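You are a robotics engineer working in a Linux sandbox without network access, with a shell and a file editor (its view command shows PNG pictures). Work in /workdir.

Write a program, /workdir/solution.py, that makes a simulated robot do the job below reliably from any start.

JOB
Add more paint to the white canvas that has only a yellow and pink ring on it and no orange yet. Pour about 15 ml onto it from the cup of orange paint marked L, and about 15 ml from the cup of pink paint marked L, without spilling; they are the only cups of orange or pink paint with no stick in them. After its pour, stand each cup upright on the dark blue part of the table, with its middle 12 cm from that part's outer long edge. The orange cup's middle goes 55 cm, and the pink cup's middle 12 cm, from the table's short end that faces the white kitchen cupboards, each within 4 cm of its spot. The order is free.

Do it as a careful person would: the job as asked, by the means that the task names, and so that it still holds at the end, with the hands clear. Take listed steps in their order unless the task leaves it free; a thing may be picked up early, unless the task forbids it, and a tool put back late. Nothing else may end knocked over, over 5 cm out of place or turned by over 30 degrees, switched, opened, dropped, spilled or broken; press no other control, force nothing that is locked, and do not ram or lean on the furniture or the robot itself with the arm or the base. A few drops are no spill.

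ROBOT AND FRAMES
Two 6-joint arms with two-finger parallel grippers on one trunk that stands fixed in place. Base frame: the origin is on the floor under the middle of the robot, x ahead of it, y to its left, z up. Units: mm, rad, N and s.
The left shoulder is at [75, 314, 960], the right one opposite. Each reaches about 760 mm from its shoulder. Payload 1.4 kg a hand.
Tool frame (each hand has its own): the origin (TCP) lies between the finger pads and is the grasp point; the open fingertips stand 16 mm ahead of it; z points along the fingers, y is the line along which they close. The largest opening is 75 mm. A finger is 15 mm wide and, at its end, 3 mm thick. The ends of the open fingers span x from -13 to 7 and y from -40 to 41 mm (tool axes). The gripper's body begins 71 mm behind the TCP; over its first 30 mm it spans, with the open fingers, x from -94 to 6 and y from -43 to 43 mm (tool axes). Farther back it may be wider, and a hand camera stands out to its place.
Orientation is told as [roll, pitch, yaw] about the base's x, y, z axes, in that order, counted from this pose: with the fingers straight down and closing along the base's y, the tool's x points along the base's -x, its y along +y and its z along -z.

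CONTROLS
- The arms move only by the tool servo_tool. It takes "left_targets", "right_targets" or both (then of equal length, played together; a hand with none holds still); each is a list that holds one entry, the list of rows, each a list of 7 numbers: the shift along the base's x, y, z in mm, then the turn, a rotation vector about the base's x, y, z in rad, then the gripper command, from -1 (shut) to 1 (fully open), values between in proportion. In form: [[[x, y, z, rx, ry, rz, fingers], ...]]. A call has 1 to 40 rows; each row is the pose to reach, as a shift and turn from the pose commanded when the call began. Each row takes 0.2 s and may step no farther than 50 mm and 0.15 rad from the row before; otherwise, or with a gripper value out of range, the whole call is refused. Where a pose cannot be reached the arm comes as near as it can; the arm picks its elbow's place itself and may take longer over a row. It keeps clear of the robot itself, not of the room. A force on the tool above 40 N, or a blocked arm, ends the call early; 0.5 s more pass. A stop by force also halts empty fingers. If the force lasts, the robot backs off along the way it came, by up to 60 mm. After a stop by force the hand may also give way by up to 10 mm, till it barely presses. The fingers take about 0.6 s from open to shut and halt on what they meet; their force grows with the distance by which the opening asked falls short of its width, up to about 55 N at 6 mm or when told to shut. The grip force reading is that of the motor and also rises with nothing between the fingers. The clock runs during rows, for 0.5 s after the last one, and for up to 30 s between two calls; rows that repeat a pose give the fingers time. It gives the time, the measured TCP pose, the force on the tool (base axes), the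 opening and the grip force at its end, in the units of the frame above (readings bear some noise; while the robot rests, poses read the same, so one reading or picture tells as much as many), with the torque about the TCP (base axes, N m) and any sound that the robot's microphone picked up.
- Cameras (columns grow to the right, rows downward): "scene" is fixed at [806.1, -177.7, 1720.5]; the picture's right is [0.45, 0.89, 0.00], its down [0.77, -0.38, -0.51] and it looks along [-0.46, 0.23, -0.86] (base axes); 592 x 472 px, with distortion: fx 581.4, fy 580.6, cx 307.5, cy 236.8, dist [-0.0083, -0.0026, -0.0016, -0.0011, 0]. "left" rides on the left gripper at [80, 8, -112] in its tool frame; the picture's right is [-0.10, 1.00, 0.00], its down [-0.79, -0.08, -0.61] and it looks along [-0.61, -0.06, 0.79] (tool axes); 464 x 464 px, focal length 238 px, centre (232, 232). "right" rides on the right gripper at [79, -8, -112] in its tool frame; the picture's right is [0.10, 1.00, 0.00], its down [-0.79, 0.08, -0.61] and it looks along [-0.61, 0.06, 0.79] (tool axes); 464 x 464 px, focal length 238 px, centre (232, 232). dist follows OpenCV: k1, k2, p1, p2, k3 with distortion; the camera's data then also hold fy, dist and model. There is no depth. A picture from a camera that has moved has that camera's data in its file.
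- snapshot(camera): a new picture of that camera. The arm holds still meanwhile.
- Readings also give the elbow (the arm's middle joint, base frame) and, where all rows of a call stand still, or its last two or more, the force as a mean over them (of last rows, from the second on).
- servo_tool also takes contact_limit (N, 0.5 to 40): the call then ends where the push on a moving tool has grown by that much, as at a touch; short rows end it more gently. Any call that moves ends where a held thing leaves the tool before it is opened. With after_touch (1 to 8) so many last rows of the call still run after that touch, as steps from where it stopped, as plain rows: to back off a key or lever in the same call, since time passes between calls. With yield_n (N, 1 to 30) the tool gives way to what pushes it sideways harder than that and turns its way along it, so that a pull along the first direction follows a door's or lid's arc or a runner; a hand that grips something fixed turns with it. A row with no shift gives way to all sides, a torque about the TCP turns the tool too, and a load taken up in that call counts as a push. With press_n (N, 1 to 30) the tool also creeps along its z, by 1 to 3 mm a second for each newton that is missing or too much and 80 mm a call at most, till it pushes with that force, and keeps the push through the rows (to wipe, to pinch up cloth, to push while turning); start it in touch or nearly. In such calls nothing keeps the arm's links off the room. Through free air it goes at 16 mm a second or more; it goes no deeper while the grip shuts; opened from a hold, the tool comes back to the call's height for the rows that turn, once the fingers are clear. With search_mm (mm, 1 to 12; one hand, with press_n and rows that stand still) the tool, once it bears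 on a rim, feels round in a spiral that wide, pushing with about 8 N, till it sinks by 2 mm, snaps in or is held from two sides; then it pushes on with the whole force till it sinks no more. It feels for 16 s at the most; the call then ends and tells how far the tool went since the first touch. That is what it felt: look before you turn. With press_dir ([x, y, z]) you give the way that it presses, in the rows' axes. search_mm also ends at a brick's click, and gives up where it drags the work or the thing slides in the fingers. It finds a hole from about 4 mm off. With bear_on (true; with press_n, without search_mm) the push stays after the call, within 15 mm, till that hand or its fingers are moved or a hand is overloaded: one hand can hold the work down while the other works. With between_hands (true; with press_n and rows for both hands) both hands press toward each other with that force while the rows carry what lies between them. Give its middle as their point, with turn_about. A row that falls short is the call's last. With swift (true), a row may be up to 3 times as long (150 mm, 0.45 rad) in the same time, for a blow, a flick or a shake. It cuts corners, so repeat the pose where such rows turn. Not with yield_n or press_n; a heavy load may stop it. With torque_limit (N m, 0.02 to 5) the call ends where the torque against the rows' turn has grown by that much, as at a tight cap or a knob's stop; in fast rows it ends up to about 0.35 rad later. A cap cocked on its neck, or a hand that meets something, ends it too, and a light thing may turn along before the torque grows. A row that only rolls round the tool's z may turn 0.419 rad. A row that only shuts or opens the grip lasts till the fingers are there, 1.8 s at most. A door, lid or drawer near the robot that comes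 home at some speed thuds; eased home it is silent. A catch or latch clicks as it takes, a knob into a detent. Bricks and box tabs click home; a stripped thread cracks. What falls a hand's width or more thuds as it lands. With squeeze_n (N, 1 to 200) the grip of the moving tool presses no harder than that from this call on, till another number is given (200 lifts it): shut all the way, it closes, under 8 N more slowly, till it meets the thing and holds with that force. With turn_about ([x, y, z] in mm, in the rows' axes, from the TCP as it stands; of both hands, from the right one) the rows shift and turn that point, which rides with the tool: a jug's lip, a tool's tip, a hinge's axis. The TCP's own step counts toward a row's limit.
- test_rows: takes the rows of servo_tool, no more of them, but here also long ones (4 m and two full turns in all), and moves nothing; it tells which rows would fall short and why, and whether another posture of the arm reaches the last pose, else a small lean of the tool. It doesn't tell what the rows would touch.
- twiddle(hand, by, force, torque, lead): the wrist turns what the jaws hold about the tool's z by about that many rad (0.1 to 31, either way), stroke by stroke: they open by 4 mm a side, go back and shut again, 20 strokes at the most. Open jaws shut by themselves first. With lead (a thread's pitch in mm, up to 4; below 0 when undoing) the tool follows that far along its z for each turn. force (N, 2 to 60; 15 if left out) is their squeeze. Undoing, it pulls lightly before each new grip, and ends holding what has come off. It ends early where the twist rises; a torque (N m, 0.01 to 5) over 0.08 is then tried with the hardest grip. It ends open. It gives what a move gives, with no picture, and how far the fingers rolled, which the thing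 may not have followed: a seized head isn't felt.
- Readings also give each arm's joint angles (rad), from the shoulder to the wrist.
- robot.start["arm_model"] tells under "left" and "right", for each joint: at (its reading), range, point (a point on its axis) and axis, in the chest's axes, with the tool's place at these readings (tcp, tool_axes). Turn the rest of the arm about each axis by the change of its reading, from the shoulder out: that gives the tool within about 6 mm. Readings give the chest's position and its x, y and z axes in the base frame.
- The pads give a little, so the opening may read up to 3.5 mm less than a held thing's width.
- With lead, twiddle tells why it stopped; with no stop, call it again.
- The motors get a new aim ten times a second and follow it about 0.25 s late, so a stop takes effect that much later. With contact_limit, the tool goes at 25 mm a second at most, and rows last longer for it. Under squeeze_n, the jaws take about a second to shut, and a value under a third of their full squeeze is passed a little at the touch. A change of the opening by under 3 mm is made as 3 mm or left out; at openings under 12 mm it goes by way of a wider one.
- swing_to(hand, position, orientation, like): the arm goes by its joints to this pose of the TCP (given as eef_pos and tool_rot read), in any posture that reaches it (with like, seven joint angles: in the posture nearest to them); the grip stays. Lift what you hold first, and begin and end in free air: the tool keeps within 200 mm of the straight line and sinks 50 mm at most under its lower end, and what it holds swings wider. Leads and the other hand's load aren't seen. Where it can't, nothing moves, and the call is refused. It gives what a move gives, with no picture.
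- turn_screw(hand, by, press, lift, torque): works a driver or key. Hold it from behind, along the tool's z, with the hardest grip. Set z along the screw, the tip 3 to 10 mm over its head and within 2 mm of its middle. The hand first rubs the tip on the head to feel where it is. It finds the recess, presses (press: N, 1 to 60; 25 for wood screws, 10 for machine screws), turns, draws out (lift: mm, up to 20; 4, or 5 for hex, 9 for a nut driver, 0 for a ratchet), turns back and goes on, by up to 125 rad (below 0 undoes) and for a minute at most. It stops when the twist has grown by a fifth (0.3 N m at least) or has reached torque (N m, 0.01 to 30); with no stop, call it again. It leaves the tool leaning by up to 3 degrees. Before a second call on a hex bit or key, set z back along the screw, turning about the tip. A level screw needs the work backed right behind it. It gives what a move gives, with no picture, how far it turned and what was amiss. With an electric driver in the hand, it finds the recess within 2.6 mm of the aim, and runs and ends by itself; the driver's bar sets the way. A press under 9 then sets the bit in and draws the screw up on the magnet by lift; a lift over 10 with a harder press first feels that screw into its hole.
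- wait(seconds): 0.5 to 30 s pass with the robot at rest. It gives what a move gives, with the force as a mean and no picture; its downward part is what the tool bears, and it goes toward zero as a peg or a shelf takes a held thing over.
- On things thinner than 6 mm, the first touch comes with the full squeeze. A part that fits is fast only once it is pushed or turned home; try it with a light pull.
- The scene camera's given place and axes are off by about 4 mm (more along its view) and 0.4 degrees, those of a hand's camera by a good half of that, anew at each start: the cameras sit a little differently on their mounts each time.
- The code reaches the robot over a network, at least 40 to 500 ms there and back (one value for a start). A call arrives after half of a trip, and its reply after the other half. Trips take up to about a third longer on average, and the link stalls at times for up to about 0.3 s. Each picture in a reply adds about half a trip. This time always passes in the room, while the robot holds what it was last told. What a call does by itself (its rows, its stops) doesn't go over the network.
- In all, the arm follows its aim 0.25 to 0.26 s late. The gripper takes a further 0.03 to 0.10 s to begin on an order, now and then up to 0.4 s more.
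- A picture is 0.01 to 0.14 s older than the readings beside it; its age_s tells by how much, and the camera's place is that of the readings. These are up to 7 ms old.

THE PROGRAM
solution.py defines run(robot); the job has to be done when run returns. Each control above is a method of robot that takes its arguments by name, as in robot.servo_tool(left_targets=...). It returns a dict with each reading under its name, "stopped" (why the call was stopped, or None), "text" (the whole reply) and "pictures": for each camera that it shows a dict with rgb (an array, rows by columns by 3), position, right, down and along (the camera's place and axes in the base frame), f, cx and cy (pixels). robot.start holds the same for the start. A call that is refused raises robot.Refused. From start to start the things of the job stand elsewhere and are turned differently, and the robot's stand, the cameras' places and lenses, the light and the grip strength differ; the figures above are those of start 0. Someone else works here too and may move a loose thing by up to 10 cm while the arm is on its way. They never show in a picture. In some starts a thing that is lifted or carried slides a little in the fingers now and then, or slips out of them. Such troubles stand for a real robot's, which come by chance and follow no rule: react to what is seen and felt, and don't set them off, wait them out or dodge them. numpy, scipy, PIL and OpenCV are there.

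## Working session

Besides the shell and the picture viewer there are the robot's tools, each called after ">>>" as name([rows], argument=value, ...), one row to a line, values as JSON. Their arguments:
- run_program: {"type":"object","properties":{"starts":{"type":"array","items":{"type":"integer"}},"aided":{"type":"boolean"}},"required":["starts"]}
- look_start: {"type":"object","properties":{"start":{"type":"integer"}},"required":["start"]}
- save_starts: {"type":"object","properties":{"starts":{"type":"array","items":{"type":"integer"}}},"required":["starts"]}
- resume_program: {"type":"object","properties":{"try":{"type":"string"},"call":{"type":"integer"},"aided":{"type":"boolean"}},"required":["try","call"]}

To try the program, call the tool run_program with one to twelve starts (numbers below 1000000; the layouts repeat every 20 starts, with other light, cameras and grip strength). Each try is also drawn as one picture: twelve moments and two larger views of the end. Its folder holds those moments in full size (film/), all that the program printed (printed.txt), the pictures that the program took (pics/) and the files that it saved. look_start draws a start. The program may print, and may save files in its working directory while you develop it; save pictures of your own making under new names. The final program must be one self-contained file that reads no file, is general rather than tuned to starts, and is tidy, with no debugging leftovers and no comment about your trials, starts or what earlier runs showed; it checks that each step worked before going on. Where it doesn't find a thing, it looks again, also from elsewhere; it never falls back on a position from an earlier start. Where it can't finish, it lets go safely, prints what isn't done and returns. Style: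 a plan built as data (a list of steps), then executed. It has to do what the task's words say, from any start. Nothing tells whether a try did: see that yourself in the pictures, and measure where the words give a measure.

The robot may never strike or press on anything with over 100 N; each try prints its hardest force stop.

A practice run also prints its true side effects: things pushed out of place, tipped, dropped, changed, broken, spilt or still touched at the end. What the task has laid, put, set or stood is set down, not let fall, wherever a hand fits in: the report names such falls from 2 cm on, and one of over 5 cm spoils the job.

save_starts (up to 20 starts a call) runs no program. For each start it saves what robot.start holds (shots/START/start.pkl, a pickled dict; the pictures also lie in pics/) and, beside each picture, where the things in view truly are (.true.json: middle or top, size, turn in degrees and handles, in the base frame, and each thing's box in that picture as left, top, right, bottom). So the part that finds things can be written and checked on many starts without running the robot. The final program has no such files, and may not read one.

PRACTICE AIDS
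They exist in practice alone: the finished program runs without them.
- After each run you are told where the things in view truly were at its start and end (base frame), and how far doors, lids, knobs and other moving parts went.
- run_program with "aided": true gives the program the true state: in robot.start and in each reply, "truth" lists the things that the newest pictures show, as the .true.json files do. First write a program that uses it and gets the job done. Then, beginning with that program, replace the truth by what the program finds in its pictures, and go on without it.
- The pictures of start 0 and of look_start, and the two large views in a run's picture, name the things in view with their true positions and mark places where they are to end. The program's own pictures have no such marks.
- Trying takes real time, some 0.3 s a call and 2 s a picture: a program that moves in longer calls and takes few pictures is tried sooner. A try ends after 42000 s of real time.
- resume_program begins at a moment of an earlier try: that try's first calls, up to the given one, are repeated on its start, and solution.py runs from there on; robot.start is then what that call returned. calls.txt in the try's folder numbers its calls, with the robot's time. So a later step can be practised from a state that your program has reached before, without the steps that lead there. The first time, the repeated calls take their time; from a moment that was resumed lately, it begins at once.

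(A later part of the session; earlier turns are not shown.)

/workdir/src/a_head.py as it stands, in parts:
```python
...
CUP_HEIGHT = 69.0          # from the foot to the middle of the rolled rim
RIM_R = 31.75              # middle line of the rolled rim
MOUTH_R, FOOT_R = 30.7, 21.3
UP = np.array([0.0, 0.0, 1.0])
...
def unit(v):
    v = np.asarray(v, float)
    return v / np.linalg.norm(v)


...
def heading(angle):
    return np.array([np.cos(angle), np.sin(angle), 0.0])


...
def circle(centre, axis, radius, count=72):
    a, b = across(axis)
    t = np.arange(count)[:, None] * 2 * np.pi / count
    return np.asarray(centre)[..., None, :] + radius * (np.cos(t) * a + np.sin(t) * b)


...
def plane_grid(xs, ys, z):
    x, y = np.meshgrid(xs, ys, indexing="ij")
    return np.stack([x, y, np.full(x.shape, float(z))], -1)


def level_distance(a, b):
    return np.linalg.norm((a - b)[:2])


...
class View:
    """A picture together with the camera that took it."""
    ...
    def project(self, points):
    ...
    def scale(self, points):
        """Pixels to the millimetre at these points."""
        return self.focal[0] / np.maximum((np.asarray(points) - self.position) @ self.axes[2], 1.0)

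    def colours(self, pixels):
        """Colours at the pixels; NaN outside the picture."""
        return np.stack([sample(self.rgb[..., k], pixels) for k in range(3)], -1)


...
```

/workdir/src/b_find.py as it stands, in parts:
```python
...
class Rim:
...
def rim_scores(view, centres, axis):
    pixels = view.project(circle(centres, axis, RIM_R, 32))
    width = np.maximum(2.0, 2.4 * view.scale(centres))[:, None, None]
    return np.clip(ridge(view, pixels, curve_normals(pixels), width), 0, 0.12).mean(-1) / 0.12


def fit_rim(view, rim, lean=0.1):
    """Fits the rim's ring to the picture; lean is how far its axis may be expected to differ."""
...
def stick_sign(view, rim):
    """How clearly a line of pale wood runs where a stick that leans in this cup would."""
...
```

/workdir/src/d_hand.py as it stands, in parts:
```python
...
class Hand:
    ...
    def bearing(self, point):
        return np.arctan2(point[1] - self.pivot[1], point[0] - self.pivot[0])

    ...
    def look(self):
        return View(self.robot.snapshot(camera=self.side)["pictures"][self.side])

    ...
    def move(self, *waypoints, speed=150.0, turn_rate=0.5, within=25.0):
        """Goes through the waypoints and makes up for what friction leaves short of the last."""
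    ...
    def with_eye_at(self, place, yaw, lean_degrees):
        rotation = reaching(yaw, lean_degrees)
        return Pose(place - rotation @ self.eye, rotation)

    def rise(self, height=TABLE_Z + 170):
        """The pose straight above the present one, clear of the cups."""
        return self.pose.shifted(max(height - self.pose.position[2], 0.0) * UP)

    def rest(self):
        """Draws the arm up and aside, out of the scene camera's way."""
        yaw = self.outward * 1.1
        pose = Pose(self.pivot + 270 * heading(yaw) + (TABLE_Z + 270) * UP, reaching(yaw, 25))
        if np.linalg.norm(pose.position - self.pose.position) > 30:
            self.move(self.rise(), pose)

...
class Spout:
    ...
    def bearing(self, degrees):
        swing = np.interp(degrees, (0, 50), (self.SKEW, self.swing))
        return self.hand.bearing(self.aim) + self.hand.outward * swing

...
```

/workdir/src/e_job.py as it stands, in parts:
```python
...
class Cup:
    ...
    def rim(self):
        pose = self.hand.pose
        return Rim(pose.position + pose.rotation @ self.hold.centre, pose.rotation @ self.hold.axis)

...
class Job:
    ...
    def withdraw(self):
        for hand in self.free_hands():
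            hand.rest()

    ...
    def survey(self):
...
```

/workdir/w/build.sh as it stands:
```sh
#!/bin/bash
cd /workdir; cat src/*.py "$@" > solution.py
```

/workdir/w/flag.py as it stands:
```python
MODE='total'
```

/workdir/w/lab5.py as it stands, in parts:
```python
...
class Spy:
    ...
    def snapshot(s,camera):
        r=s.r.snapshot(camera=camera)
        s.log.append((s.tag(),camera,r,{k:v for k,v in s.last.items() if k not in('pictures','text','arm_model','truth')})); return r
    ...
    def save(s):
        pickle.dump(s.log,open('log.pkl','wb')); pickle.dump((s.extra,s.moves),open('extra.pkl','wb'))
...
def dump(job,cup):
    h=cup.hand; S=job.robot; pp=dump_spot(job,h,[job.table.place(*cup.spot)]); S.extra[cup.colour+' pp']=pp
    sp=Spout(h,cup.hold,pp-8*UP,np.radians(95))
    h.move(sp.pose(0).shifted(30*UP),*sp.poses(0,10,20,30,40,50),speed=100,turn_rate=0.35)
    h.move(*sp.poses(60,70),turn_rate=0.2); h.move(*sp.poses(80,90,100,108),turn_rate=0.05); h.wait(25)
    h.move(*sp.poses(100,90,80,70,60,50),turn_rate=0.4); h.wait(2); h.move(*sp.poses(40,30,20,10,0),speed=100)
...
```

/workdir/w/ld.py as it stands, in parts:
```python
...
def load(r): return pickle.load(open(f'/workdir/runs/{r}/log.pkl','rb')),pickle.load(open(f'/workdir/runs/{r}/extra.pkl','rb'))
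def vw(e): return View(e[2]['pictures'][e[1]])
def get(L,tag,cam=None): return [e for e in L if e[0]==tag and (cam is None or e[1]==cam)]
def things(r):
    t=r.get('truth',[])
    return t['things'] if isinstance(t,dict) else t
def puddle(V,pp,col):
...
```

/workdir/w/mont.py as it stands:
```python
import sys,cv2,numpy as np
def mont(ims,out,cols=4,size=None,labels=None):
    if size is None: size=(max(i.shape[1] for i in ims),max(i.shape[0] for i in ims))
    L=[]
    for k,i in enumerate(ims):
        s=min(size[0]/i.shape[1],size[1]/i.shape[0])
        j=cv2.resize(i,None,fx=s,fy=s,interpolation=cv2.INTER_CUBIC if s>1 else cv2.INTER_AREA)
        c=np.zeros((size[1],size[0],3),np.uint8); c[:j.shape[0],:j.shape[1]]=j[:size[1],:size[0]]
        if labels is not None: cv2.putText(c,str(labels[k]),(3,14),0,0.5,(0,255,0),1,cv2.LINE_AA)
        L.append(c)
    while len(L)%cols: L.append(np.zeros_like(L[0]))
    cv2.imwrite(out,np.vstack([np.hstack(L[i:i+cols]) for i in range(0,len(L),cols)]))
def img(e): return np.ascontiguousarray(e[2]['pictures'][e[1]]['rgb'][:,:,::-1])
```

```bash
cd /workdir; ls shots/20 shots/20/pics; head -c 900 shots/20/pics/*scene.true.json; echo; cat w/t9.py; cd w; python - <<'E'
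from ld import *
L,(X,M)=load('014_start14'); print(L[2][2].keys()); print(str(L[2][2].get('truth'))[:600])
E
```

```text
shots/20:
pics
start.pkl

shots/20/pics:
000_left.json
000_left.png
000_left.true.json
000_right.json
000_right.png
000_right.true.json
000_scene.json
000_scene.png
000_scene.true.json
{"time_s": 0.0, "things": [{"name": "paint cup", "centre": [477.0, 344.0, 835.0], "size": [62.0, 61.0, 70.0], "yaw": -130.0, "tilt": 0, "foot_top_z": [800.0, 870.0], "box": [487, 243, 530, 296]}, {"name": "ring patterned canvas", "centre": [435.0, 79.0, 809.0], "size": [203.0, 254.0, 17.0], "yaw": -71.0, "tilt": 0, "foot_top_z": [800.0, 819.0], "box": [245, 241, 449, 396]}, {"name": "pouring table", "top": [746.0, 334.0, 800.0], "size": [1220.0, 922.0], "yaw": -90.0}, {"name": "paint cup", "centre": [500.0, -218.0, 835.0], "size": [62.0, 61.0, 70.0], "yaw": 141.0, "tilt": 0, "foot_top_z": [800.0, 870.0], "box": [132, 352, 184, 416]}, {"name": "paint cup", "centre": [722.0, -228.0, 837.0], "size": [62.0, 61.0, 70.0], "yaw": -90.0, "tilt": 0, "foot_top_z": [802.0, 872.0]}, {"name": "yellow-tipped cup-a stirring stick", "centre": [735.0, -148.0, 856.0], "size": [112.0, 9.0, 2.0], "yaw": -11
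import pickle,json,time,sys
exec(open('/workdir/src/a_head.py').read()+open('/workdir/src/b_find.py').read())
np.set_printoptions(precision=0,suppress=True,linewidth=160)
TX={0:(285,-280),1:(285,-380),2:(335,-330),3:(335,-330),4:(235,-330),5:(335,-330),6:(285,-330),7:(235,-280),8:(235,-280),9:(285,-330),10:(285,-280),11:(285,-280),12:(235,-280),13:(235,-330),14:(235,-330),15:(185,-280),16:(335,-330),17:(285,-380),18:(335,-330),19:(285,-280)}
for s in map(int,sys.argv[1:]) if len(sys.argv)>1 else range(20):
    d=pickle.load(open(f'/workdir/shots/{s}/start.pkl','rb'))
    t=json.load(open(f'/workdir/shots/{s}/pics/000_scene.true.json'))['things']
    V=View(d['pictures']['scene']); t0=time.time()
    sc,T=find_table([V]); t1=time.time()
    C=find_canvas(V); ct=[x for x in t if 'ring' in x['name']][0]; t2=time.time()
    cups=[np.array(x['centre']) for x in t if x['name']=='paint cup'][:2]
    o=f"{s} T {sc:.2f} {(T.place(120,120)[:2]-TX[s%20]-120)} {(T.place(120,550)[:2]-TX[s%20]-[120,550])} C {(C.centre-ct['centre'])[:2] if C else None} {(np.degrees(C.yaw)-ct['yaw'])%180-90 if C else 0:.0f} "
    for col,c in zip(('orange','pink'),cups):
        R=find_cups(V,col,np.arange(200,800,2.),np.arange(-480,600,2.))
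        R.sort(key=lambda r:on_table(V,r)[0])
        o+=f"{col} n={len(R)} "+(f"{(on_table(V,R[0])-c)[:2]} {R[0].support:.2f} {paint_shares(V,R[0])[col]:.2f} " if R else '')
    print(o,f'{t1-t0:.1f} {t2-t1:.1f} {time.time()-t2:.1f}')
dict_keys(['stopped', 'text', 'taken', 'truth', 'pictures'])
[{'name': 'paint cup', 'centre': [465.0, 279.0, 835.0], 'size': [62.0, 61.0, 70.0], 'yaw': 112.0, 'tilt': 0, 'foot_top_z': [800.0, 870.0]}, {'name': 'ring patterned canvas', 'centre': [376.0, 20.0, 808.0], 'size': [203.0, 254.0, 17.0], 'yaw': 88.0, 'tilt': 0, 'foot_top_z': [800.0, 817.0]}, {'name': 'pouring table', 'top': [696.0, 284.0, 800.0], 'size': [1220.0, 922.0], 'yaw': -90.0}, {'name': 'paint cup', 'centre': [456.0, -205.0, 835.0], 'size': [62.0, 61.0, 70.0], 'yaw': 72.0, 'tilt': 0, 'foot_top_z': [800.0, 870.0]}, {'name': 'pink-tipped cup-g stirring stick', 'centre': [658.0, 189.0, 854.
```

```bash
cd /workdir/w; nproc; cat > ds.py <<'E'
from ld import *
import os
TX={0:(285,-280),1:(285,-380),2:(335,-330),3:(335,-330),4:(235,-330),5:(335,-330),6:(285,-330),7:(235,-280),8:(235,-280),9:(285,-330),10:(285,-280),11:(285,-280),12:(235,-280),13:(235,-330),14:(235,-330),15:(185,-280),16:(335,-330),17:(285,-380),18:(335,-330),19:(285,-280)}
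FIX=[((437,52),'pink'),((443,117),'yellow'),((435,203),'orange'),((447,380),'yellow'),((438,516),'pink'),((436,583),'yellow'),((446,669),'orange'),((443,771),'pink'),((471,838),'yellow')]
def shot(s):
    d=pickle.load(open(f'/workdir/shots/{s}/start.pkl','rb')); t=json.load(open(f'/workdir/shots/{s}/pics/000_scene.true.json'))['things']; return d,t
def targets(s):
    t=shot(s%20)[1]; c=[np.array(x['centre']) for x in t if x['name']=='paint cup' and x['centre'][0]-TX[s%20][0]<400]
    assert len(c)==2,(s,c); c.sort(key=lambda p:-p[1]); return {'orange':c[0],'pink':c[1]}
def fixed(s): return [(np.array([TX[s%20][0]+p[0],TX[s%20][1]+p[1],837.]),c) for p,c in FIX]
def fit_at(V,p,span=24):
    st=np.arange(-span,span+1,2.); best=[]
    for h in (-20,-10,0,10,20):
        g=plane_grid(p[0]+st,p[1]+st,p[2]+34+h).reshape(-1,3); sc=rim_scores(V,g,UP); best.append((sc.max(),g[sc.argmax()]))
    sc,c=max(best,key=lambda b:b[0]); return sc,fit_rim(V,Rim(c,UP),0.05)
def inview(V,p,m=10):
    uv=V.project(np.concatenate([circle(p+34*UP,UP,33,12),circle(p-34*UP,UP,22,12)])); h,w=V.white.shape
    return (p-V.position)@V.axes[2]>50 and uv.min()>m and uv[:,0].max()<w-m and uv[:,1].max()<h-m
def build():
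    D=[]
    for s in range(80):
        d,t=shot(s); V=View(d['pictures']['scene'])
        for p,c,stick in [(p,c,False) for c,p in targets(s).items()]+[(p,c,True) for p,c in fixed(s)]:
            if inview(V,p,2): sc,r=fit_at(V,p,16); D.append(dict(s=s,kind='scene',pic=d['pictures']['scene'],rim=(r.centre,r.axis,r.support),score=sc,col=c,stick=stick,p=p))
    for r in sorted(os.listdir('/workdir/runs')):
        if r<'012' or not os.path.exists(f'/workdir/runs/{r}/log.pkl'): continue
        s=int(r.split('start')[1]); L,_=load(r)
        for e in L:
            if 'inspect' in e[0] and 'pick_up' in e[0]:
                V=vw(e); tr=[np.array(x['centre']) for x in things(e[2]) if x['name']=='paint cup' and x['tilt']<5]
                for p,c,stick in [(p,c,False) for c,p in targets(s).items() if any(level_distance(p,q)<5 for q in tr)]+[(p,c,True) for p,c in fixed(s)]:
                    if inview(V,p) and level_distance(p,V.position)<330: sc,rr=fit_at(V,p); D.append(dict(s=s,run=r,kind='hand',pic=e[2]['pictures'][e[1]],rim=(rr.centre,rr.axis,rr.support),score=sc,col=c,stick=stick,p=p))
    pickle.dump(D,open('/workdir/w/D.pkl','wb')); return D
if __name__=='__main__':
    D=build()
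    for kind in ('scene','hand'):
        for st in (False,True):
            d=[x for x in D if x['kind']==kind and x['stick']==st]; print(kind,st,len(d),'score',np.percentile([x['score']*100 for x in d],[0,2,10,50]),'support',np.percentile([x['rim'][2]*100 for x in d],[0,2,10,50]))
E
time python ds.py
```

```text
2
scene False 160 score [ 69.6  80.9  98.7 100. ] support [ 70.   81.3  98.2 100. ]
scene True 241 score [52.4 57.  69.7 86. ] support [73.3 79.2 85.8 93.3]
hand False 40 score [64.  64.5 66.3 80. ] support [ 81.7  86.2  93.2 100. ]
hand True 124 score [32.5 45.1 60.2 75.3] support [34.2 56.7 68.3 92.5]
real	0m16.820s
user	0m15.647s
sys	0m0.738s
```

```bash
cd /workdir/w; cat > t39.py <<'E'
from ds import *
D=pickle.load(open('D.pkl','rb'))
def feat(V,rim,q=0.9):
    pts=np.concatenate([circle(rim.centre-d*rim.axis,rim.axis,s*(MOUTH_R-(MOUTH_R-FOOT_R)*d/CUP_HEIGHT),24) for d in range(30,68,4) for s in (0.3,0.6,0.85)])
    rgb=V.colours(V.project(pts)); rgb=rgb[np.isfinite(rgb[:,0])]
    h,s,v=cv2.cvtColor(rgb.reshape(-1,1,3).astype(np.float32)/255,cv2.COLOR_RGB2HSV)[:,0].T
    h=(h+180)%360-180; ok=(h>-60)&(h<90)&(v>0.2); s=s*ok
    top=s>=np.quantile(s,q)
    return np.median(h[top]),np.median(s[top])
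for q in (0.9,0.96):
  for kind in ('scene','hand'):
    for st in (False,True):
        for col in ('pink','orange','yellow'):
            d=[x for x in D if x['kind']==kind and x['stick']==st and x['col']==col and x['rim'][2]>0.6]
            if not d: continue
            F=np.array([feat(View(x['pic']),Rim(*x['rim']),q) for x in d])
            print(q,kind,st,col,len(d),'hue',np.percentile(F[:,0],[0,5,50,95,100]),'sat',np.percentile(F[:,1]*100,[0,5,50]))
E
python t39.py
```

```text
0.9 scene False pink 80 hue [-40.4 -28.5 -21.4 -16.4 -11.1] sat [37.9 43.  65.5]
0.9 scene False orange 80 hue [16.6 17.7 20.9 23.4 24.3] sat [45.2 50.8 79.4]
0.9 scene True pink 80 hue [-40.8 -31.4 -19.5  56.2  79.4] sat [21.1 30.2 66.3]
0.9 scene True orange 48 hue [16.3 18.  19.9 22.5 26.2] sat [51.6 53.9 66.7]
0.9 scene True yellow 113 hue [52.7 57.3 62.6 67.9 75.3] sat [35.9 51.3 92.2]
0.9 hand False pink 17 hue [-29.5 -27.  -23.1 -19.5 -19.3] sat [64.9 66.5 69.4]
0.9 hand False orange 23 hue [10.3 14.7 21.9 23.6 23.7] sat [35.8 39.9 79.3]
0.9 hand True pink 42 hue [-52.5 -48.9 -32.5 -21.6 -20.8] sat [36.1 36.6 43.3]
0.9 hand True orange 25 hue [-10.2  13.3  16.2  18.7  18.8] sat [16.7 43.2 49.7]
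0.9 hand True yellow 50 hue [57.8 59.4 64.2 73.8 83. ] sat [26.9 46.2 51.5]
0.96 scene False pink 80 hue [-41.  -26.  -21.3 -16.7 -12.4] sat [38.8 47.  67.6]
0.96 scene False orange 80 hue [14.6 18.  21.  23.6 24.7] sat [47.1 54.4 81.4]
0.96 scene True pink 80 hue [-37.7 -32.2 -19.7  62.8  79.2] sat [30.  36.9 69.8]
0.96 scene True orange 48 hue [17.4 17.6 19.7 22.4 26.1] sat [51.9 55.1 75.7]
0.96 scene True yellow 113 hue [53.  58.  63.2 67.5 74.3] sat [39.5 55.1 96.1]
0.96 hand False pink 17 hue [-29.4 -27.2 -23.1 -19.5 -19.2] sat [67.2 68.6 70.2]
0.96 hand False orange 23 hue [11.5 15.9 21.6 23.6 23.7] sat [37.7 57.5 80.9]
0.96 hand True pink 42 hue [-52.9 -47.8 -32.2 -20.9 -19.5] sat [37.  39.6 44.8]
0.96 hand True orange 25 hue [-2.  13.6 16.9 19.  19.1] sat [19.4 44.6 51.1]
0.96 hand True yellow 50 hue [57.4 58.5 64.  72.3 82.4] sat [30.4 49.4 55.1]
```

```bash
cd /workdir/w; cat > t40.py <<'E'
from ds import *
D=pickle.load(open('D.pkl','rb'))
ims=[];lab=[]
for kind in ('scene','hand'):
    for st in (False,True):
        d=[x for x in D if x['kind']==kind and x['stick']==st and x['col']!='yellow' and x['rim'][2]>0.7 and (kind=='scene' or level_distance(x['p'],np.array(x['pic']['position']))<250)]
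        S=[]
        for x in d:
            V=View(x['pic']); r=fit_rim(V,Rim(*x['rim']),0.2 if kind=='hand' else 0.05); S.append(stick_sign(V,r)); x['S']=S[-1]
        print(kind,st,len(d),np.percentile(np.array(S)*1000,[0,10,25,50,75,90,98,100]))
        if kind=='hand' or st:
          d.sort(key=lambda x:x['S'] if st else -x['S'])
          for x in (d[:20:2] if kind=='scene' else d[:20 if st else 10]):
            V=View(x['pic']); u=V.project(x['rim'][0]).astype(int); k=int(62*V.scale(x['rim'][0])); im=cv2.copyMakeBorder(np.ascontiguousarray(x['pic']['rgb'][:,:,::-1]),200,200,200,200,0)
            c=im[200+u[1]-k:200+u[1]+k,200+u[0]-k:200+u[0]+k]; ims.append(c[::-1,::-1].copy() if kind=='hand' else c); lab.append('%d %.3f'%(x['s'],x['S']))
mont(ims,'o.png',10,(190,190),lab)
E
python t40.py
```

```text
scene False 159 [  0.    0.    0.   14.6  96.  118.8 140.4 164.7]
scene True 128 [  0.    5.   52.7  84.6 111.9 135.2 167.7 177.5]
hand False 39 [  0.    0.    0.    0.    5.2  45.9  97.7 101.3]
hand True 24 [  0.    2.7  31.8  77.4 113.7 150.  180.7 185.8]
```

View /workdir/w/o.png

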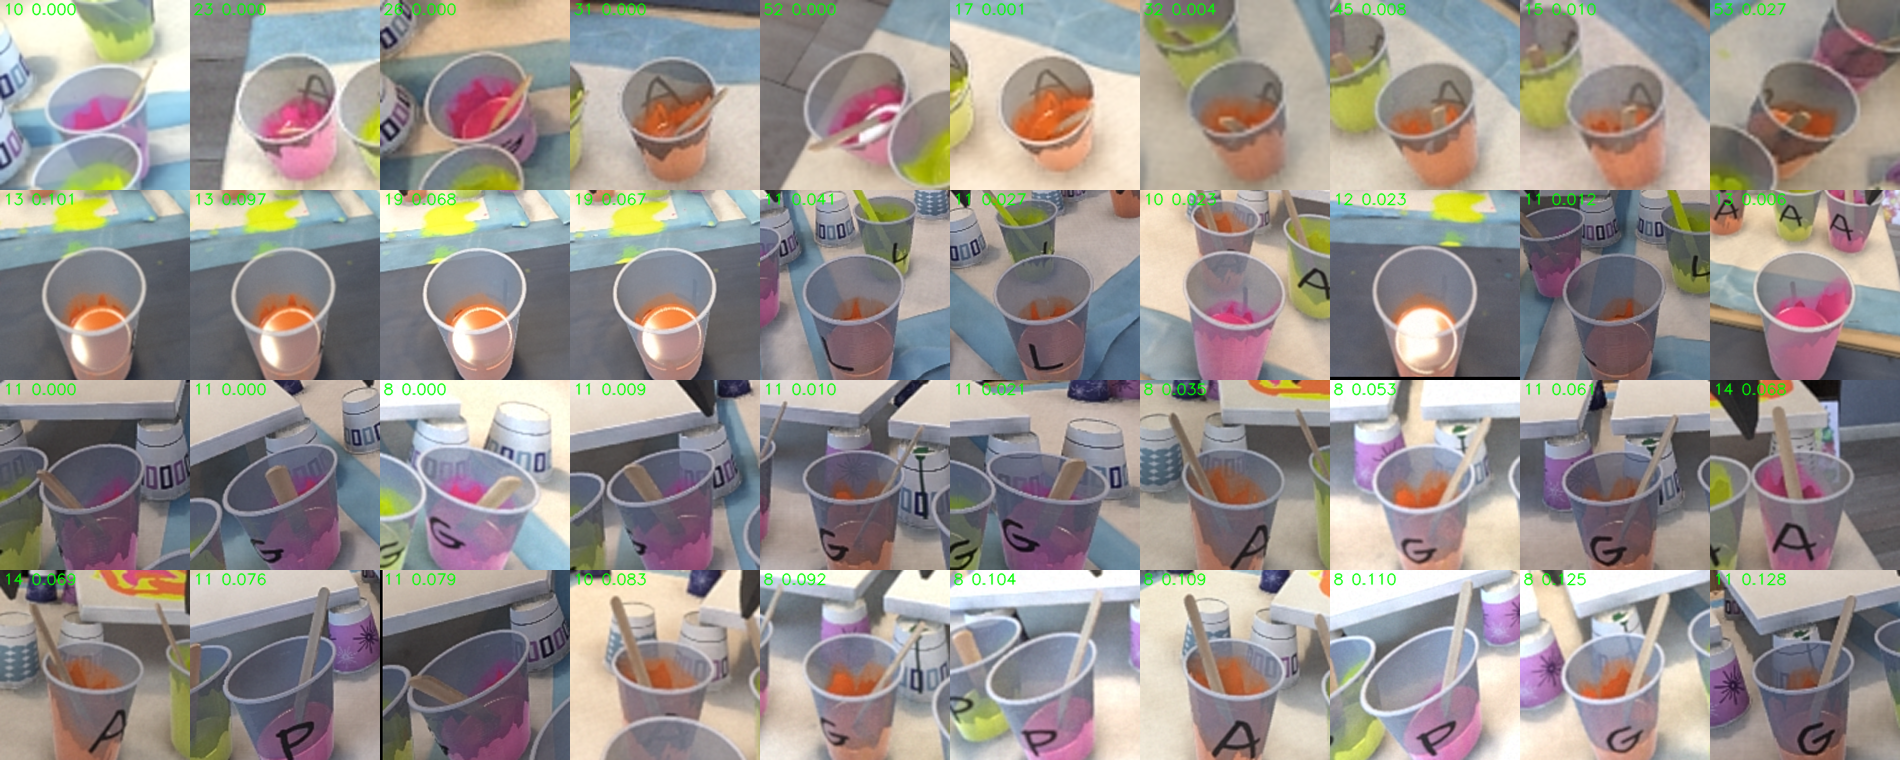

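```bash
cd /workdir; cat > w/lab6.py <<'E'
FIX=[((437,52),'pink'),((435,203),'orange'),((438,516),'pink'),((446,669),'orange'),((443,771),'pink')]
def run(robot):
    S=Spy(robot); job=Job(S); job.withdraw()
    tr=robot.start['truth']; ft=S.snapshot('scene')
    tops=[t for t in tr+ft['truth'] if t['name']=='pouring table']
    job.survey(); c=job.table.corner; c=np.array([round((c[0]-35)/50)*50+35,round((c[1]-20)/50)*50+20,0])
    P=[(np.array(t['centre']),'target') for t in tr if t['name']=='paint cup' and t['centre'][0]-c[0]<400]
    P+=[(c+[p[0],p[1],837],col) for p,col in FIX]
    rec=[]
    try:
      for hand in job.hands:
        for p,col in sorted(P,key=lambda a:-a[0][1]*hand.outward):
            if (p[1]>0)!=(hand.outward>0): continue
            place=p+34*UP
            for sw in (0.5*hand.outward,0,-0.5*hand.outward):
                yaw=hand.bearing(place)+sw
                poses=(hand.with_eye_at(place-back*heading(yaw)+up*UP,yaw,lean) for back,up,lean in ((120,138,30),(160,128,36),(200,120,42),(80,150,20)))
                pose=next(filter(hand.reaches,poses),None)
                if pose:
                    hand.move(hand.rise(),pose); hand.look(); rec.append((p,col,sw,len(S.log)-1))
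        hand.rest()
    finally:
        S.extra['rec']=rec; S.save(); print(len(rec))
E
w/build.sh w/lab5.py w/flag.py w/lab6.py; python -c "import solution"
```

```text
(no output)
```

>>> run_program(starts=[24,27,28,30,31,33,35,48], aided=true)

```text
start 24: the program ran to its end; ended at 91 s after 97 calls; force stops 0; side effects: none; picture: runs/018_start24/film.png
truly, at the start (base frame, mm): paint cup middle [492.0, 294.0, 835.0], turned 82.0 degrees; ring patterned canvas middle [383.0, -11.0, 809.0], turned 74.0 degrees; paint cup middle [467.0, -193.0, 835.0], turned 8.0 degrees; paint cup middle [672.0, -278.0, 837.0], turned -90.0 degrees; pink-tipped cup-a stirring stick middle [686.0, -275.0, 854.0], turned -168.0 degrees; paint cup middle [678.0, -213.0, 837.0], turned -90.0 degrees; yellow-tipped cup-a stirring stick middle [685.0, -198.0, 856.0], turned -114.0 degrees; paint cup middle [670.0, -127.0, 837.0], turned -90.0 degrees; orange-tipped cup-a stirring stick middle [675.0, -111.0, 856.0], turned -108.0 degrees; plastic tumbler middle [681.0, 660.0, 838.0], turned -90.0 degrees; paint cup middle [681.0, 339.0, 837.0], turned -90.0 degrees; orange-tipped cup-g stirring stick middle [684.0, 323.0, 856.0], turned 99.0 degrees; paper cup middle [775.0, -63.0, 831.0], turned -90.0 degrees
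truly, at the end (base frame, mm): paint cup middle [492.0, 294.0, 835.0], turned 82.0 degrees; ring patterned canvas middle [383.0, -11.0, 809.0], turned 74.0 degrees; pouring table top [696.0, 284.0, 800.0], turned -90.0 degrees; paint cup middle [467.0, -193.0, 835.0], turned 8.0 degrees
21

start 27: the program ran to its end; ended at 83 s after 97 calls; force stops 0; side effects: none; picture: runs/018_start27/film.png
truly, at the start (base frame, mm): paint cup middle [480.0, 308.0, 835.0], turned -68.0 degrees; ring patterned canvas middle [363.0, 86.0, 808.0], turned 89.0 degrees; pouring table top [696.0, 334.0, 800.0], turned -90.0 degrees; paint cup middle [429.0, -218.0, 835.0], turned -122.0 degrees; paint cup middle [672.0, -228.0, 837.0], turned -90.0 degrees; paint cup middle [678.0, -163.0, 837.0], turned -90.0 degrees; paint cup middle [670.0, -77.0, 837.0], turned -90.0 degrees; orange-tipped cup-a stirring stick middle [675.0, -61.0, 856.0], turned -108.0 degrees; plastic tumbler middle [681.0, 710.0, 838.0], turned -90.0 degrees; paint cup middle [681.0, 389.0, 837.0], turned -90.0 degrees; orange-tipped cup-g stirring stick middle [684.0, 373.0, 856.0], turned 99.0 degrees
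truly, at the end (base frame, mm): paint cup middle [480.0, 308.0, 835.0], turned -68.0 degrees; ring patterned canvas middle [363.0, 86.0, 808.0], turned 89.0 degrees; pouring table top [696.0, 334.0, 800.0], turned -90.0 degrees; paint cup middle [429.0, -218.0, 835.0], turned -122.0 degrees
21

start 28: the program ran to its end; ended at 78 s after 99 calls; force stops 0; side effects: none; picture: runs/018_start28/film.png
truly, at the start (base frame, mm): paint cup middle [496.0, 364.0, 835.0], turned -174.0 degrees; ring patterned canvas middle [396.0, 9.0, 809.0], turned -98.0 degrees; paint cup middle [475.0, -218.0, 835.0], turned -175.0 degrees; paint cup middle [672.0, -228.0, 837.0], turned -90.0 degrees; pink-tipped cup-a stirring stick middle [686.0, -225.0, 854.0], turned -168.0 degrees; paint cup middle [678.0, -163.0, 837.0], turned -90.0 degrees; yellow-tipped cup-a stirring stick middle [685.0, -148.0, 856.0], turned -114.0 degrees; paint cup middle [670.0, -77.0, 837.0], turned -90.0 degrees; orange-tipped cup-a stirring stick middle [675.0, -61.0, 856.0], turned -108.0 degrees; plastic tumbler middle [681.0, 710.0, 838.0], turned -90.0 degrees; orange-tipped cup-g stirring stick middle [684.0, 373.0, 856.0], turned 99.0 degrees; paper cup middle [782.0, -78.0, 831.0], turned -80.0 degrees
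truly, at the end (base frame, mm): paint cup middle [496.0, 364.0, 835.0], turned -174.0 degrees; ring patterned canvas middle [396.0, 9.0, 809.0], turned -98.0 degrees; pouring table top [696.0, 334.0, 800.0], turned -90.0 degrees; paint cup middle [475.0, -218.0, 835.0], turned -175.0 degrees
21

start 30: the program ran to its end; ended at 79 s after 92 calls; force stops 0; side effects: none; picture: runs/018_start30/film.png
truly, at the start (base frame, mm): paint cup middle [506.0, 348.0, 835.0], turned 92.0 degrees; ring patterned canvas middle [414.0, 27.0, 808.0], turned -73.0 degrees; pouring table top [746.0, 334.0, 800.0], turned -90.0 degrees; paint cup middle [639.0, -110.0, 837.0], turned 168.0 degrees; paint cup middle [722.0, -228.0, 837.0], turned -90.0 degrees; pink-tipped cup-a stirring stick middle [736.0, -225.0, 854.0], turned -168.0 degrees; paint cup middle [728.0, -163.0, 837.0], turned -90.0 degrees; yellow-tipped cup-a stirring stick middle [735.0, -148.0, 856.0], turned -114.0 degrees; paint cup middle [720.0, -77.0, 837.0], turned -90.0 degrees; orange-tipped cup-a stirring stick middle [725.0, -61.0, 856.0], turned -108.0 degrees; paint cup middle [728.0, 491.0, 837.0], turned -90.0 degrees; pink-tipped cup-p stirring stick middle [740.0, 478.0, 856.0], turned 132.0 degrees
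truly, at the end (base frame, mm): paint cup middle [506.0, 348.0, 835.0], turned 92.0 degrees; ring patterned canvas middle [414.0, 27.0, 808.0], turned -73.0 degrees; pouring table top [746.0, 334.0, 800.0], turned -90.0 degrees; paint cup middle [639.0, -110.0, 837.0], turned 168.0 degrees
9

start 31: the program ran to its end; ended at 48 s after 90 calls; force stops 0; side effects: none; picture: runs/018_start31/film.png
truly, at the start (base frame, mm): paint cup middle [637.0, 165.0, 837.0], turned -178.0 degrees; ring patterned canvas middle [407.0, 73.0, 808.0], turned -72.0 degrees; pouring table top [746.0, 334.0, 800.0], turned -90.0 degrees; paint cup middle [576.0, -180.0, 835.0], turned -145.0 degrees; pink-tipped cup-g stirring stick middle [708.0, 239.0, 854.0], turned -12.0 degrees; paint cup middle [721.0, 303.0, 837.0], turned -90.0 degrees; paint cup middle [723.0, 236.0, 837.0], turned -90.0 degrees; paint cup middle [722.0, -228.0, 837.0], turned -90.0 degrees; orange-tipped cup-g stirring stick middle [734.0, 373.0, 856.0], turned 99.0 degrees; paint cup middle [731.0, 389.0, 837.0], turned -90.0 degrees; pink-tipped cup-a stirring stick middle [736.0, -225.0, 854.0], turned -168.0 degrees; paint cup middle [728.0, -163.0, 837.0], turned -90.0 degrees; yellow-tipped cup-a stirring stick middle [735.0, -148.0, 856.0], turned -114.0 degrees; paint cup middle [728.0, 491.0, 837.0], turned -90.0 degrees; pink-tipped cup-p stirring stick middle [740.0, 478.0, 856.0], turned 132.0 degrees; paint cup middle [732.0, 100.0, 837.0], turned -90.0 degrees
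truly, at the end (base frame, mm): paint cup middle [637.0, 165.0, 837.0], turned -178.0 degrees; ring patterned canvas middle [407.0, 73.0, 808.0], turned -72.0 degrees; pouring table top [746.0, 334.0, 800.0], turned -90.0 degrees; paint cup middle [576.0, -180.0, 835.0], turned -145.0 degrees
9

start 33: the program ran to its end; ended at 86 s after 98 calls; force stops 0; side effects: none; picture: runs/018_start33/film.png
truly, at the start (base frame, mm): paint cup middle [421.0, 277.0, 835.0], turned -70.0 degrees; ring patterned canvas middle [382.0, -9.0, 808.0], turned -5.0 degrees; paint cup middle [529.0, -243.0, 835.0], turned -163.0 degrees; paint cup middle [672.0, -278.0, 837.0], turned -90.0 degrees; pink-tipped cup-a stirring stick middle [686.0, -275.0, 854.0], turned -168.0 degrees; paint cup middle [678.0, -213.0, 837.0], turned -90.0 degrees; yellow-tipped cup-a stirring stick middle [685.0, -198.0, 856.0], turned -114.0 degrees; paint cup middle [670.0, -127.0, 837.0], turned -90.0 degrees; orange-tipped cup-a stirring stick middle [675.0, -111.0, 856.0], turned -108.0 degrees; paper cup middle [794.0, -301.0, 831.0], turned -90.0 degrees; paint cup middle [681.0, 339.0, 837.0], turned -90.0 degrees; paper cup middle [782.0, -128.0, 831.0], turned -80.0 degrees; orange-tipped cup-g stirring stick middle [684.0, 323.0, 856.0], turned 99.0 degrees; paper cup middle [775.0, -63.0, 831.0], turned -90.0 degrees
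truly, at the end (base frame, mm): paint cup middle [421.0, 277.0, 835.0], turned -70.0 degrees; ring patterned canvas middle [382.0, -9.0, 808.0], turned -5.0 degrees; pouring table top [696.0, 284.0, 800.0], turned -90.0 degrees; paint cup middle [529.0, -243.0, 835.0], turned -163.0 degrees
21

start 35: the program ran to its end; ended at 88 s after 85 calls; force stops 0; side effects: none; picture: runs/018_start35/film.png
truly, at the start (base frame, mm): paint cup middle [382.0, 327.0, 835.0], turned 180.0 degrees; ring patterned canvas middle [366.0, 47.0, 810.0], turned 158.0 degrees; paint cup middle [440.0, -204.0, 835.0], turned -167.0 degrees; paint cup middle [622.0, -228.0, 837.0], turned -90.0 degrees; pink-tipped cup-a stirring stick middle [636.0, -225.0, 854.0], turned -168.0 degrees; paint cup middle [628.0, -163.0, 837.0], turned -90.0 degrees; yellow-tipped cup-a stirring stick middle [635.0, -148.0, 856.0], turned -114.0 degrees; paint cup middle [620.0, -77.0, 837.0], turned -90.0 degrees; orange-tipped cup-a stirring stick middle [625.0, -61.0, 856.0], turned -108.0 degrees; plastic tumbler middle [631.0, 710.0, 838.0], turned -90.0 degrees; orange-tipped cup-g stirring stick middle [634.0, 373.0, 856.0], turned 99.0 degrees; paper cup middle [732.0, -78.0, 831.0], turned -80.0 degrees; paint cup middle [621.0, 303.0, 837.0], turned -90.0 degrees; paper cup middle [725.0, -13.0, 831.0], turned -90.0 degrees
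truly, at the end (base frame, mm): paint cup middle [382.0, 327.0, 835.0], turned 180.0 degrees; ring patterned canvas middle [366.0, 47.0, 810.0], turned 158.0 degrees; paint cup middle [440.0, -204.0, 835.0], turned -167.0 degrees
21

start 48: the program ran to its end; ended at 80 s after 98 calls; force stops 0; side effects: none; picture: runs/018_start48/film.png
truly, at the start (base frame, mm): paint cup middle [496.0, 364.0, 835.0], turned -174.0 degrees; ring patterned canvas middle [396.0, 9.0, 809.0], turned -98.0 degrees; paint cup middle [475.0, -218.0, 835.0], turned -175.0 degrees; paint cup middle [672.0, -228.0, 837.0], turned -90.0 degrees; pink-tipped cup-a stirring stick middle [686.0, -225.0, 854.0], turned -168.0 degrees; paint cup middle [678.0, -163.0, 837.0], turned -90.0 degrees; yellow-tipped cup-a stirring stick middle [685.0, -148.0, 856.0], turned -114.0 degrees; paint cup middle [670.0, -77.0, 837.0], turned -90.0 degrees; orange-tipped cup-a stirring stick middle [675.0, -61.0, 856.0], turned -108.0 degrees; paper cup middle [794.0, -251.0, 831.0], turned -90.0 degrees; plastic tumbler middle [681.0, 710.0, 838.0], turned -90.0 degrees; orange-tipped cup-g stirring stick middle [684.0, 373.0, 856.0], turned 99.0 degrees; paper cup middle [782.0, -78.0, 831.0], turned -80.0 degrees
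truly, at the end (base frame, mm): paint cup middle [496.0, 364.0, 835.0], turned -174.0 degrees; ring patterned canvas middle [396.0, 9.0, 809.0], turned -98.0 degrees; pouring table top [696.0, 334.0, 800.0], turned -90.0 degrees; paint cup middle [475.0, -218.0, 835.0], turned -175.0 degrees
21
```

```bash
cd /workdir/w; cat > t41.py <<'E'
from ds import *
G=[]
for r in sorted(glob.glob('/workdir/runs/018*')):
    r=r.split('/')[-1]; L,(X,M)=load(r); g={}
    for p,col,sw,i in X['rec']:
        V=vw(L[i]); sc,rim=fit_at(V,p); rim=fit_rim(V,rim,0.2)
        g.setdefault(tuple(p),[r,col,[]])[2].append((L[i][2]['pictures'][L[i][1]],(rim.centre,rim.axis,rim.support),sw,sc))
    G+=g.values()
pickle.dump(G,open('G.pkl','wb'))
print(len(G),np.percentile([v[1][2]*100 for g in G for v in g[2]],[0,5,25,50]),np.percentile([v[3]*100 for g in G for v in g[2]],[0,5,25,50]))
E
python t41.py; cat > t42.py <<'E'
from ds import *
G=pickle.load(open('G.pkl','rb'))
def signs(view,rim,lo=-0.3,hi=0.33,flank=7,q=0.3,mode=0):
    t=np.arange(120)[:,None]*np.pi/60
    a=unit(np.cross([0,1,0],rim.axis)); out=np.cos(t)*a+np.sin(t)*np.cross(rim.axis,a)
    tops=rim.centre+(MOUTH_R-1.5)*out
    S=[]
    for rad,tan in [(-17,0),(-12,-12),(-12,12),(-6,0),(0,-12),(0,12),(4,0)]:
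        feet=rim.centre-66*rim.axis+rad*out+tan*np.cross(rim.axis,out)
        ln=tops-feet
        st=tops[:,None]+np.linspace(lo,hi,20)[:,None]*ln[:,None]
        fl=np.cross(ln,tops-view.position); fl/=np.linalg.norm(fl,axis=1,keepdims=True)
        m,l,r=(view.colours(view.project(st+s*fl[:,None])) for s in (0,-flank,flank))
        if mode==0:
            line=np.sqrt(np.maximum(((m-l)*(m-r)).sum(-1),0))/(m.sum(-1)+60)
        else:
            ml,ll,rl=[np.log(x+10) for x in (m,l,r)]
            w=lambda x:np.stack([(x[...,0]-x[...,2])*2,(x[...,1]-x[...,2]/2-x[...,0]/2)*2,x.mean(-1)*0.7],-1)
            line=np.sqrt(np.maximum(((w(ml)-w(ll))*(w(ml)-w(rl))).sum(-1),0))
        woody=(m[...,0]>1.08*m[...,2])&(m[...,1]>0.68*m[...,0])&(m[...,1]<m[...,0])&(m[...,1]>m[...,2])&(m[...,0]<250)
        v=np.nan_to_num(line)*woody
        S.append(np.quantile(v,q,axis=1) if q else np.minimum(v,0.12 if mode==0 else 0.35).mean(1))
    return np.array(S)
import itertools
for kw in [dict(),dict(q=0.5),dict(q=0),dict(q=0,mode=1),dict(q=0.5,mode=1),dict(q=0.35,mode=1),dict(q=0,mode=1,lo=-0.15),dict(q=0.4,mode=1,lo=-0.15),dict(q=0.4,mode=1,lo=-0.15,flank=8.5)]:
    T=[];F=[]
    for r,col,vs in G:
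        if len(vs)<2: continue
        S=np.array([maximum_filter(signs(View(p),Rim(*rim),**kw),(1,5),mode='wrap') for p,rim,sw,sc in vs])
        (T if col=='target' else F).append((S.mean(0).max(),np.median(S,0).max(),S.min(0).max()))
    T=np.array(T)*1000;F=np.array(F)*1000
    print(kw,len(T),len(F),'target max',T.max(0).round(),'med',np.median(T,0).round(),'stick min',F.min(0).round(),'p10',np.percentile(F,10,axis=0).round())
E
python t42.py
```

```text
52 [22.5 83.6 92.5 95.8] [25.3 56.1 67.7 72.4]
{} 16 30 target max [42.  0.  0.] med [0. 0. 0.] stick min [8. 0. 0.] p10 [20.  0.  0.]
{'q': 0.5} 16 30 target max [63. 45.  0.] med [10.  0.  0.] stick min [26.  0.  0.] p10 [44. 48.  0.]
{'q': 0} 16 30 target max [47. 48. 45.] med [25. 23. 16.] stick min [29. 38.  6.] p10 [46. 45. 35.]
{'q': 0, 'mode': 1} 16 30 target max [143. 165.  86.] med [89. 91. 59.] stick min [137. 171.  18.] p10 [187. 192. 138.]
{'q': 0.5, 'mode': 1} 16 30 target max [210. 229.   0.] med [49.  0.  0.] stick min [224. 131.   0.] p10 [303. 294.   0.]
{'q': 0.35, 'mode': 1} 16 30 target max [171. 110.   0.] med [0. 0. 0.] stick min [75.  0.  0.] p10 [124.   0.   0.]
{'q': 0, 'mode': 1, 'lo': -0.15} 16 30 target max [150. 208. 105.] med [111. 115.  69.] stick min [153. 210.  14.] p10 [205. 241. 151.]
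{'q': 0.4, 'mode': 1, 'lo': -0.15} 16 30 target max [247. 192.   0.] med [39.  0.  0.] stick min [233. 179.   0.] p10 [317. 346.   0.]
{'q': 0.4, 'mode': 1, 'lo': -0.15, 'flank': 8.5} 16 30 target max [253. 234.   0.] med [90.  0.  0.] stick min [235. 247.   0.] p10 [308. 409.   0.]
```

```bash
cd /workdir/w; cat > t43.py <<'E'
exec(open('t42.py').read().split('import itertools')[0])
kw=dict(q=0.4,mode=1,lo=-0.15,flank=8.5); R=[]
for r,col,vs in G:
    if len(vs)<2: continue
    S=np.array([maximum_filter(signs(View(p),Rim(*rim),**kw),(1,5),mode='wrap') for p,rim,sw,sc in vs]); m=np.median(S,0); i=np.unravel_index(m.argmax(),m.shape)
    R.append((col=='target',m.max(),r,vs,i,S[:,i[0],i[1]]))
ims=[];lab=[]
for x in sorted([x for x in R if x[0]],key=lambda x:-x[1])[:3]+sorted([x for x in R if not x[0]],key=lambda x:x[1])[:6]:
    for k,(p,rim,sw,sc) in enumerate((x[3]*2)[:3]):
        V=View(p); rim=Rim(*rim); im=np.ascontiguousarray(p['rgb'][:,:,::-1]); t=x[4][1]*np.pi/60
        a=unit(np.cross([0,1,0],rim.axis)); out=np.cos(t)*a+np.sin(t)*np.cross(rim.axis,a); rad,tan=[(-17,0),(-12,-12),(-12,12),(-6,0),(0,-12),(0,12),(4,0)][x[4][0]]
        top=rim.centre+29.2*out; ft=rim.centre-66*rim.axis+rad*out+tan*np.cross(rim.axis,out)
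        for q in V.project(top+np.array([-0.15,0.33])[:,None]*(top-ft)): cv2.circle(im,tuple(q.round().astype(int)),1,(0,0,255),-1)
        u=V.project(rim.centre).astype(int); kk=int(62*V.scale(rim.centre)); im=cv2.copyMakeBorder(im,200,200,200,200,0)
        ims.append(im[200+u[1]-kk:200+u[1]+kk,200+u[0]-kk:200+u[0]+kk][::-1,::-1].copy()); lab.append('%s %.2f s%.2f'%(x[2][9:],x[5][k%len(x[5])],rim.support))
mont(ims,'o.png',9,(210,210),lab)
print(sorted(round(x[1],2) for x in R if x[0]));print(sorted(round(x[1],2) for x in R if not x[0]))
E
python t43.py | sed 's/np.float[0-9]*//g'
```

```text
[(0.0), (0.0), (0.0), (0.0), (0.0), (0.0), (0.0), (0.0), (0.0), (0.0), (0.0), (0.0), (0.0), (0.0), (0.01), (0.23)]
[(0.25), (0.34), (0.36), (0.41), (0.43), (0.44), (0.46), (0.46), (0.47), (0.47), (0.47), (0.47), (0.48), (0.49), (0.49), (0.5), (0.5), (0.51), (0.51), (0.51), (0.51), (0.52), (0.53), (0.54), (0.54), (0.56), (0.56), (0.57), (0.59), (0.68)]
```

View /workdir/w/o.png

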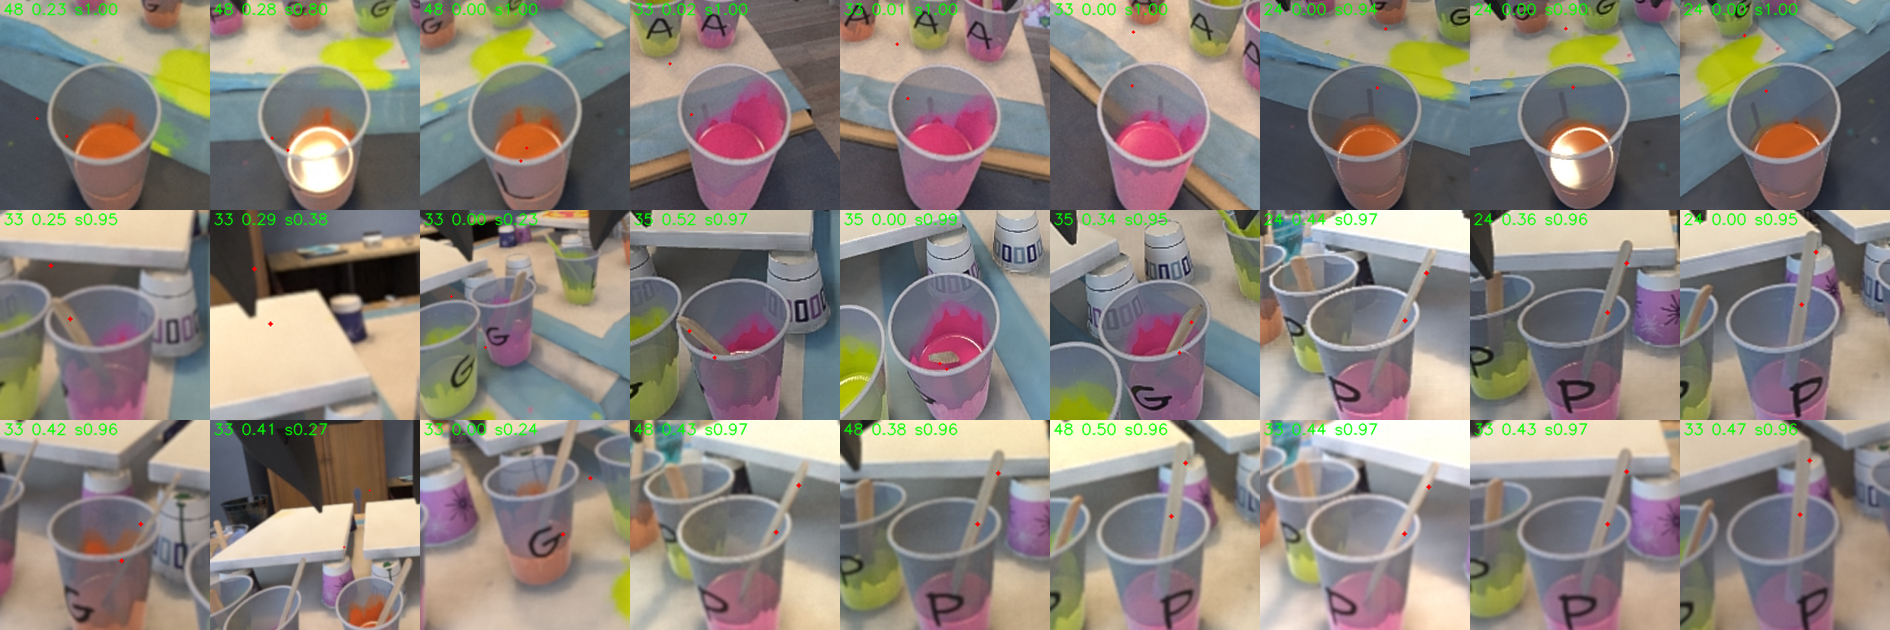

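```bash
cd /workdir/w; cat > t44.py <<'E'
from ds import *
G=pickle.load(open('G.pkl','rb'))
def stick_signs(view, rim, warm=1.15,q=0.4):
    outward = circle(np.zeros(3), rim.axis, 1.0, 120)
    tops = rim.centre + (MOUTH_R - 1.5) * outward
    cast = np.nanmedian(view.colours(view.project(circle(rim.centre, rim.axis, RIM_R))), 0)
    signs = []
    for out, aside in ((-17, 0), (-12, -12), (-12, 12), (-6, 0), (0, -12), (0, 12), (4, 0)):
        lengths = tops - (rim.centre - (CUP_HEIGHT - 3) * rim.axis + out * outward + aside * np.cross(rim.axis, outward))
        sticks = tops[:, None] + np.linspace(-0.15, 0.33, 20)[:, None] * lengths[:, None]
        flanks = np.cross(lengths, tops - view.position)
        flanks *= 8.5 / np.linalg.norm(flanks, axis=1, keepdims=True)
        rgb = view.colours(view.project(sticks + np.array([0, -1, 1])[:, None, None, None] * flanks[:, None]))
        red, green, blue = np.moveaxis(np.log((rgb + 10) / (cast + 10)), -1, 0)
        middle, left, right = np.stack([2 * (red - blue), 2 * green - red - blue, (red + green + blue) / 4], -1)
        line = np.sqrt(np.maximum(((middle - left) * (middle - right)).sum(-1), 0))
        woody = ((red - blue > np.log(warm)) & (green - red > -0.35) & (green < red) & (green > blue) & (rgb[..., 0] < 250))[0]
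        signs.append(np.quantile(np.nan_to_num(line) * woody, q, axis=1))
    return maximum_filter(np.array(signs), (1, 5), mode="wrap")
for kw in [dict(warm=w,q=q) for w in (1.1,1.15,1.2) for q in (0.4,0.5)]:
    T=[];F=[]
    for r,col,vs in G:
        vs=[v for v in vs if v[1][2]>0.6]
        if len(vs)<2: continue
        S=np.array([stick_signs(View(p),Rim(*rim),**kw) for p,rim,sw,sc in vs])
        (T if col=='target' else F).append(np.median(S,0).max()*100)
    print(kw,np.sort(T)[-5:].round(),np.sort(F)[:6].round())
E
python t44.py; cat > t45.py <<'E'
from ds import *
def areas(r):
    L,(X,M)=load(r); V=vw([e for e in L if e[1]=='scene'][-1]); out={}
    for col in ('orange','pink'):
        if col+' pp' in X: out[col]=max(puddle(vw(e),X[col+' pp'],col)[0] for e in [e for e in L if e[1]=='scene'][-1:])
    return out
def vol(A): return 25.3*(A/7000)**1.05
if __name__=='__main__':
  for s,rr,tr,tt in [(8,'012',35,None),(9,'013',30,56),(10,'013',13,55),(11,'013',16,None),(12,'012',29,54),(13,'013',19,57),(14,'013',25,None),(15,'013',13,56),(16,'013',30,54),(17,'013',34,53),(18,'013',28,53),(19,'013',36,58)]:
    a=areas(f'{rr}_start{s}'); b=areas(f'014_start{s}')
    f=lambda d:{k:round(float(vol(v)),1) for k,v in d.items()}
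    print(s,'rest',tr,f(a),'total',tt,f(b))
E
python t45.py 2>&1 | grep -v Warn
```

```text
{'warm': 1.1, 'q': 0.4} [0. 0. 0. 0. 0.] [34. 37. 40. 45. 47. 47.]
{'warm': 1.1, 'q': 0.5} [ 1.  2.  2.  2. 17.] [43. 43. 47. 49. 51. 51.]
{'warm': 1.15, 'q': 0.4} [0. 0. 0. 0. 0.] [ 0.  0. 19. 27. 46. 47.]
{'warm': 1.15, 'q': 0.5} [0. 0. 0. 0. 1.] [ 0.  0. 33. 48. 49. 51.]
{'warm': 1.2, 'q': 0.4} [0. 0. 0. 0. 0.] [0. 0. 0. 0. 0. 0.]
{'warm': 1.2, 'q': 0.5} [0. 0. 0. 0. 0.] [0. 0. 0. 0. 0. 0.]
8 rest 35 {'orange': 18.8, 'pink': 17.8} total None {'orange': 1.0, 'pink': 31.2}
9 rest 30 {'orange': 14.5, 'pink': 17.4} total 56 {'orange': 27.3, 'pink': 30.2}
10 rest 13 {'orange': 8.1} total 55 {'orange': 16.8, 'pink': 27.3}
11 rest 16 {'pink': 17.1} total None {'orange': 24.8, 'pink': 26.3}
12 rest 29 {'orange': 15.3, 'pink': 15.6} total 54 {'orange': 29.4, 'pink': 26.9}
13 rest 19 {'pink': 20.0} total 57 {'orange': 19.1, 'pink': 30.7}
14 rest 25 {'orange': 11.1, 'pink': 15.1} total None {'pink': 27.5}
15 rest 13 {'orange': 2.6} total 56 {'orange': 28.4, 'pink': 29.0}
16 rest 30 {'orange': 15.6, 'pink': 16.4} total 54 {'orange': 28.7, 'pink': 26.6}
17 rest 34 {'orange': 15.9, 'pink': 19.3} total 53 {'orange': 27.9, 'pink': 27.2}
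18 rest 28 {'orange': 14.5, 'pink': 15.0} total 53 {'orange': 26.9, 'pink': 26.9}
19 rest 36 {'orange': 17.0, 'pink': 21.1} total 58 {'orange': 28.0, 'pink': 31.6}
```

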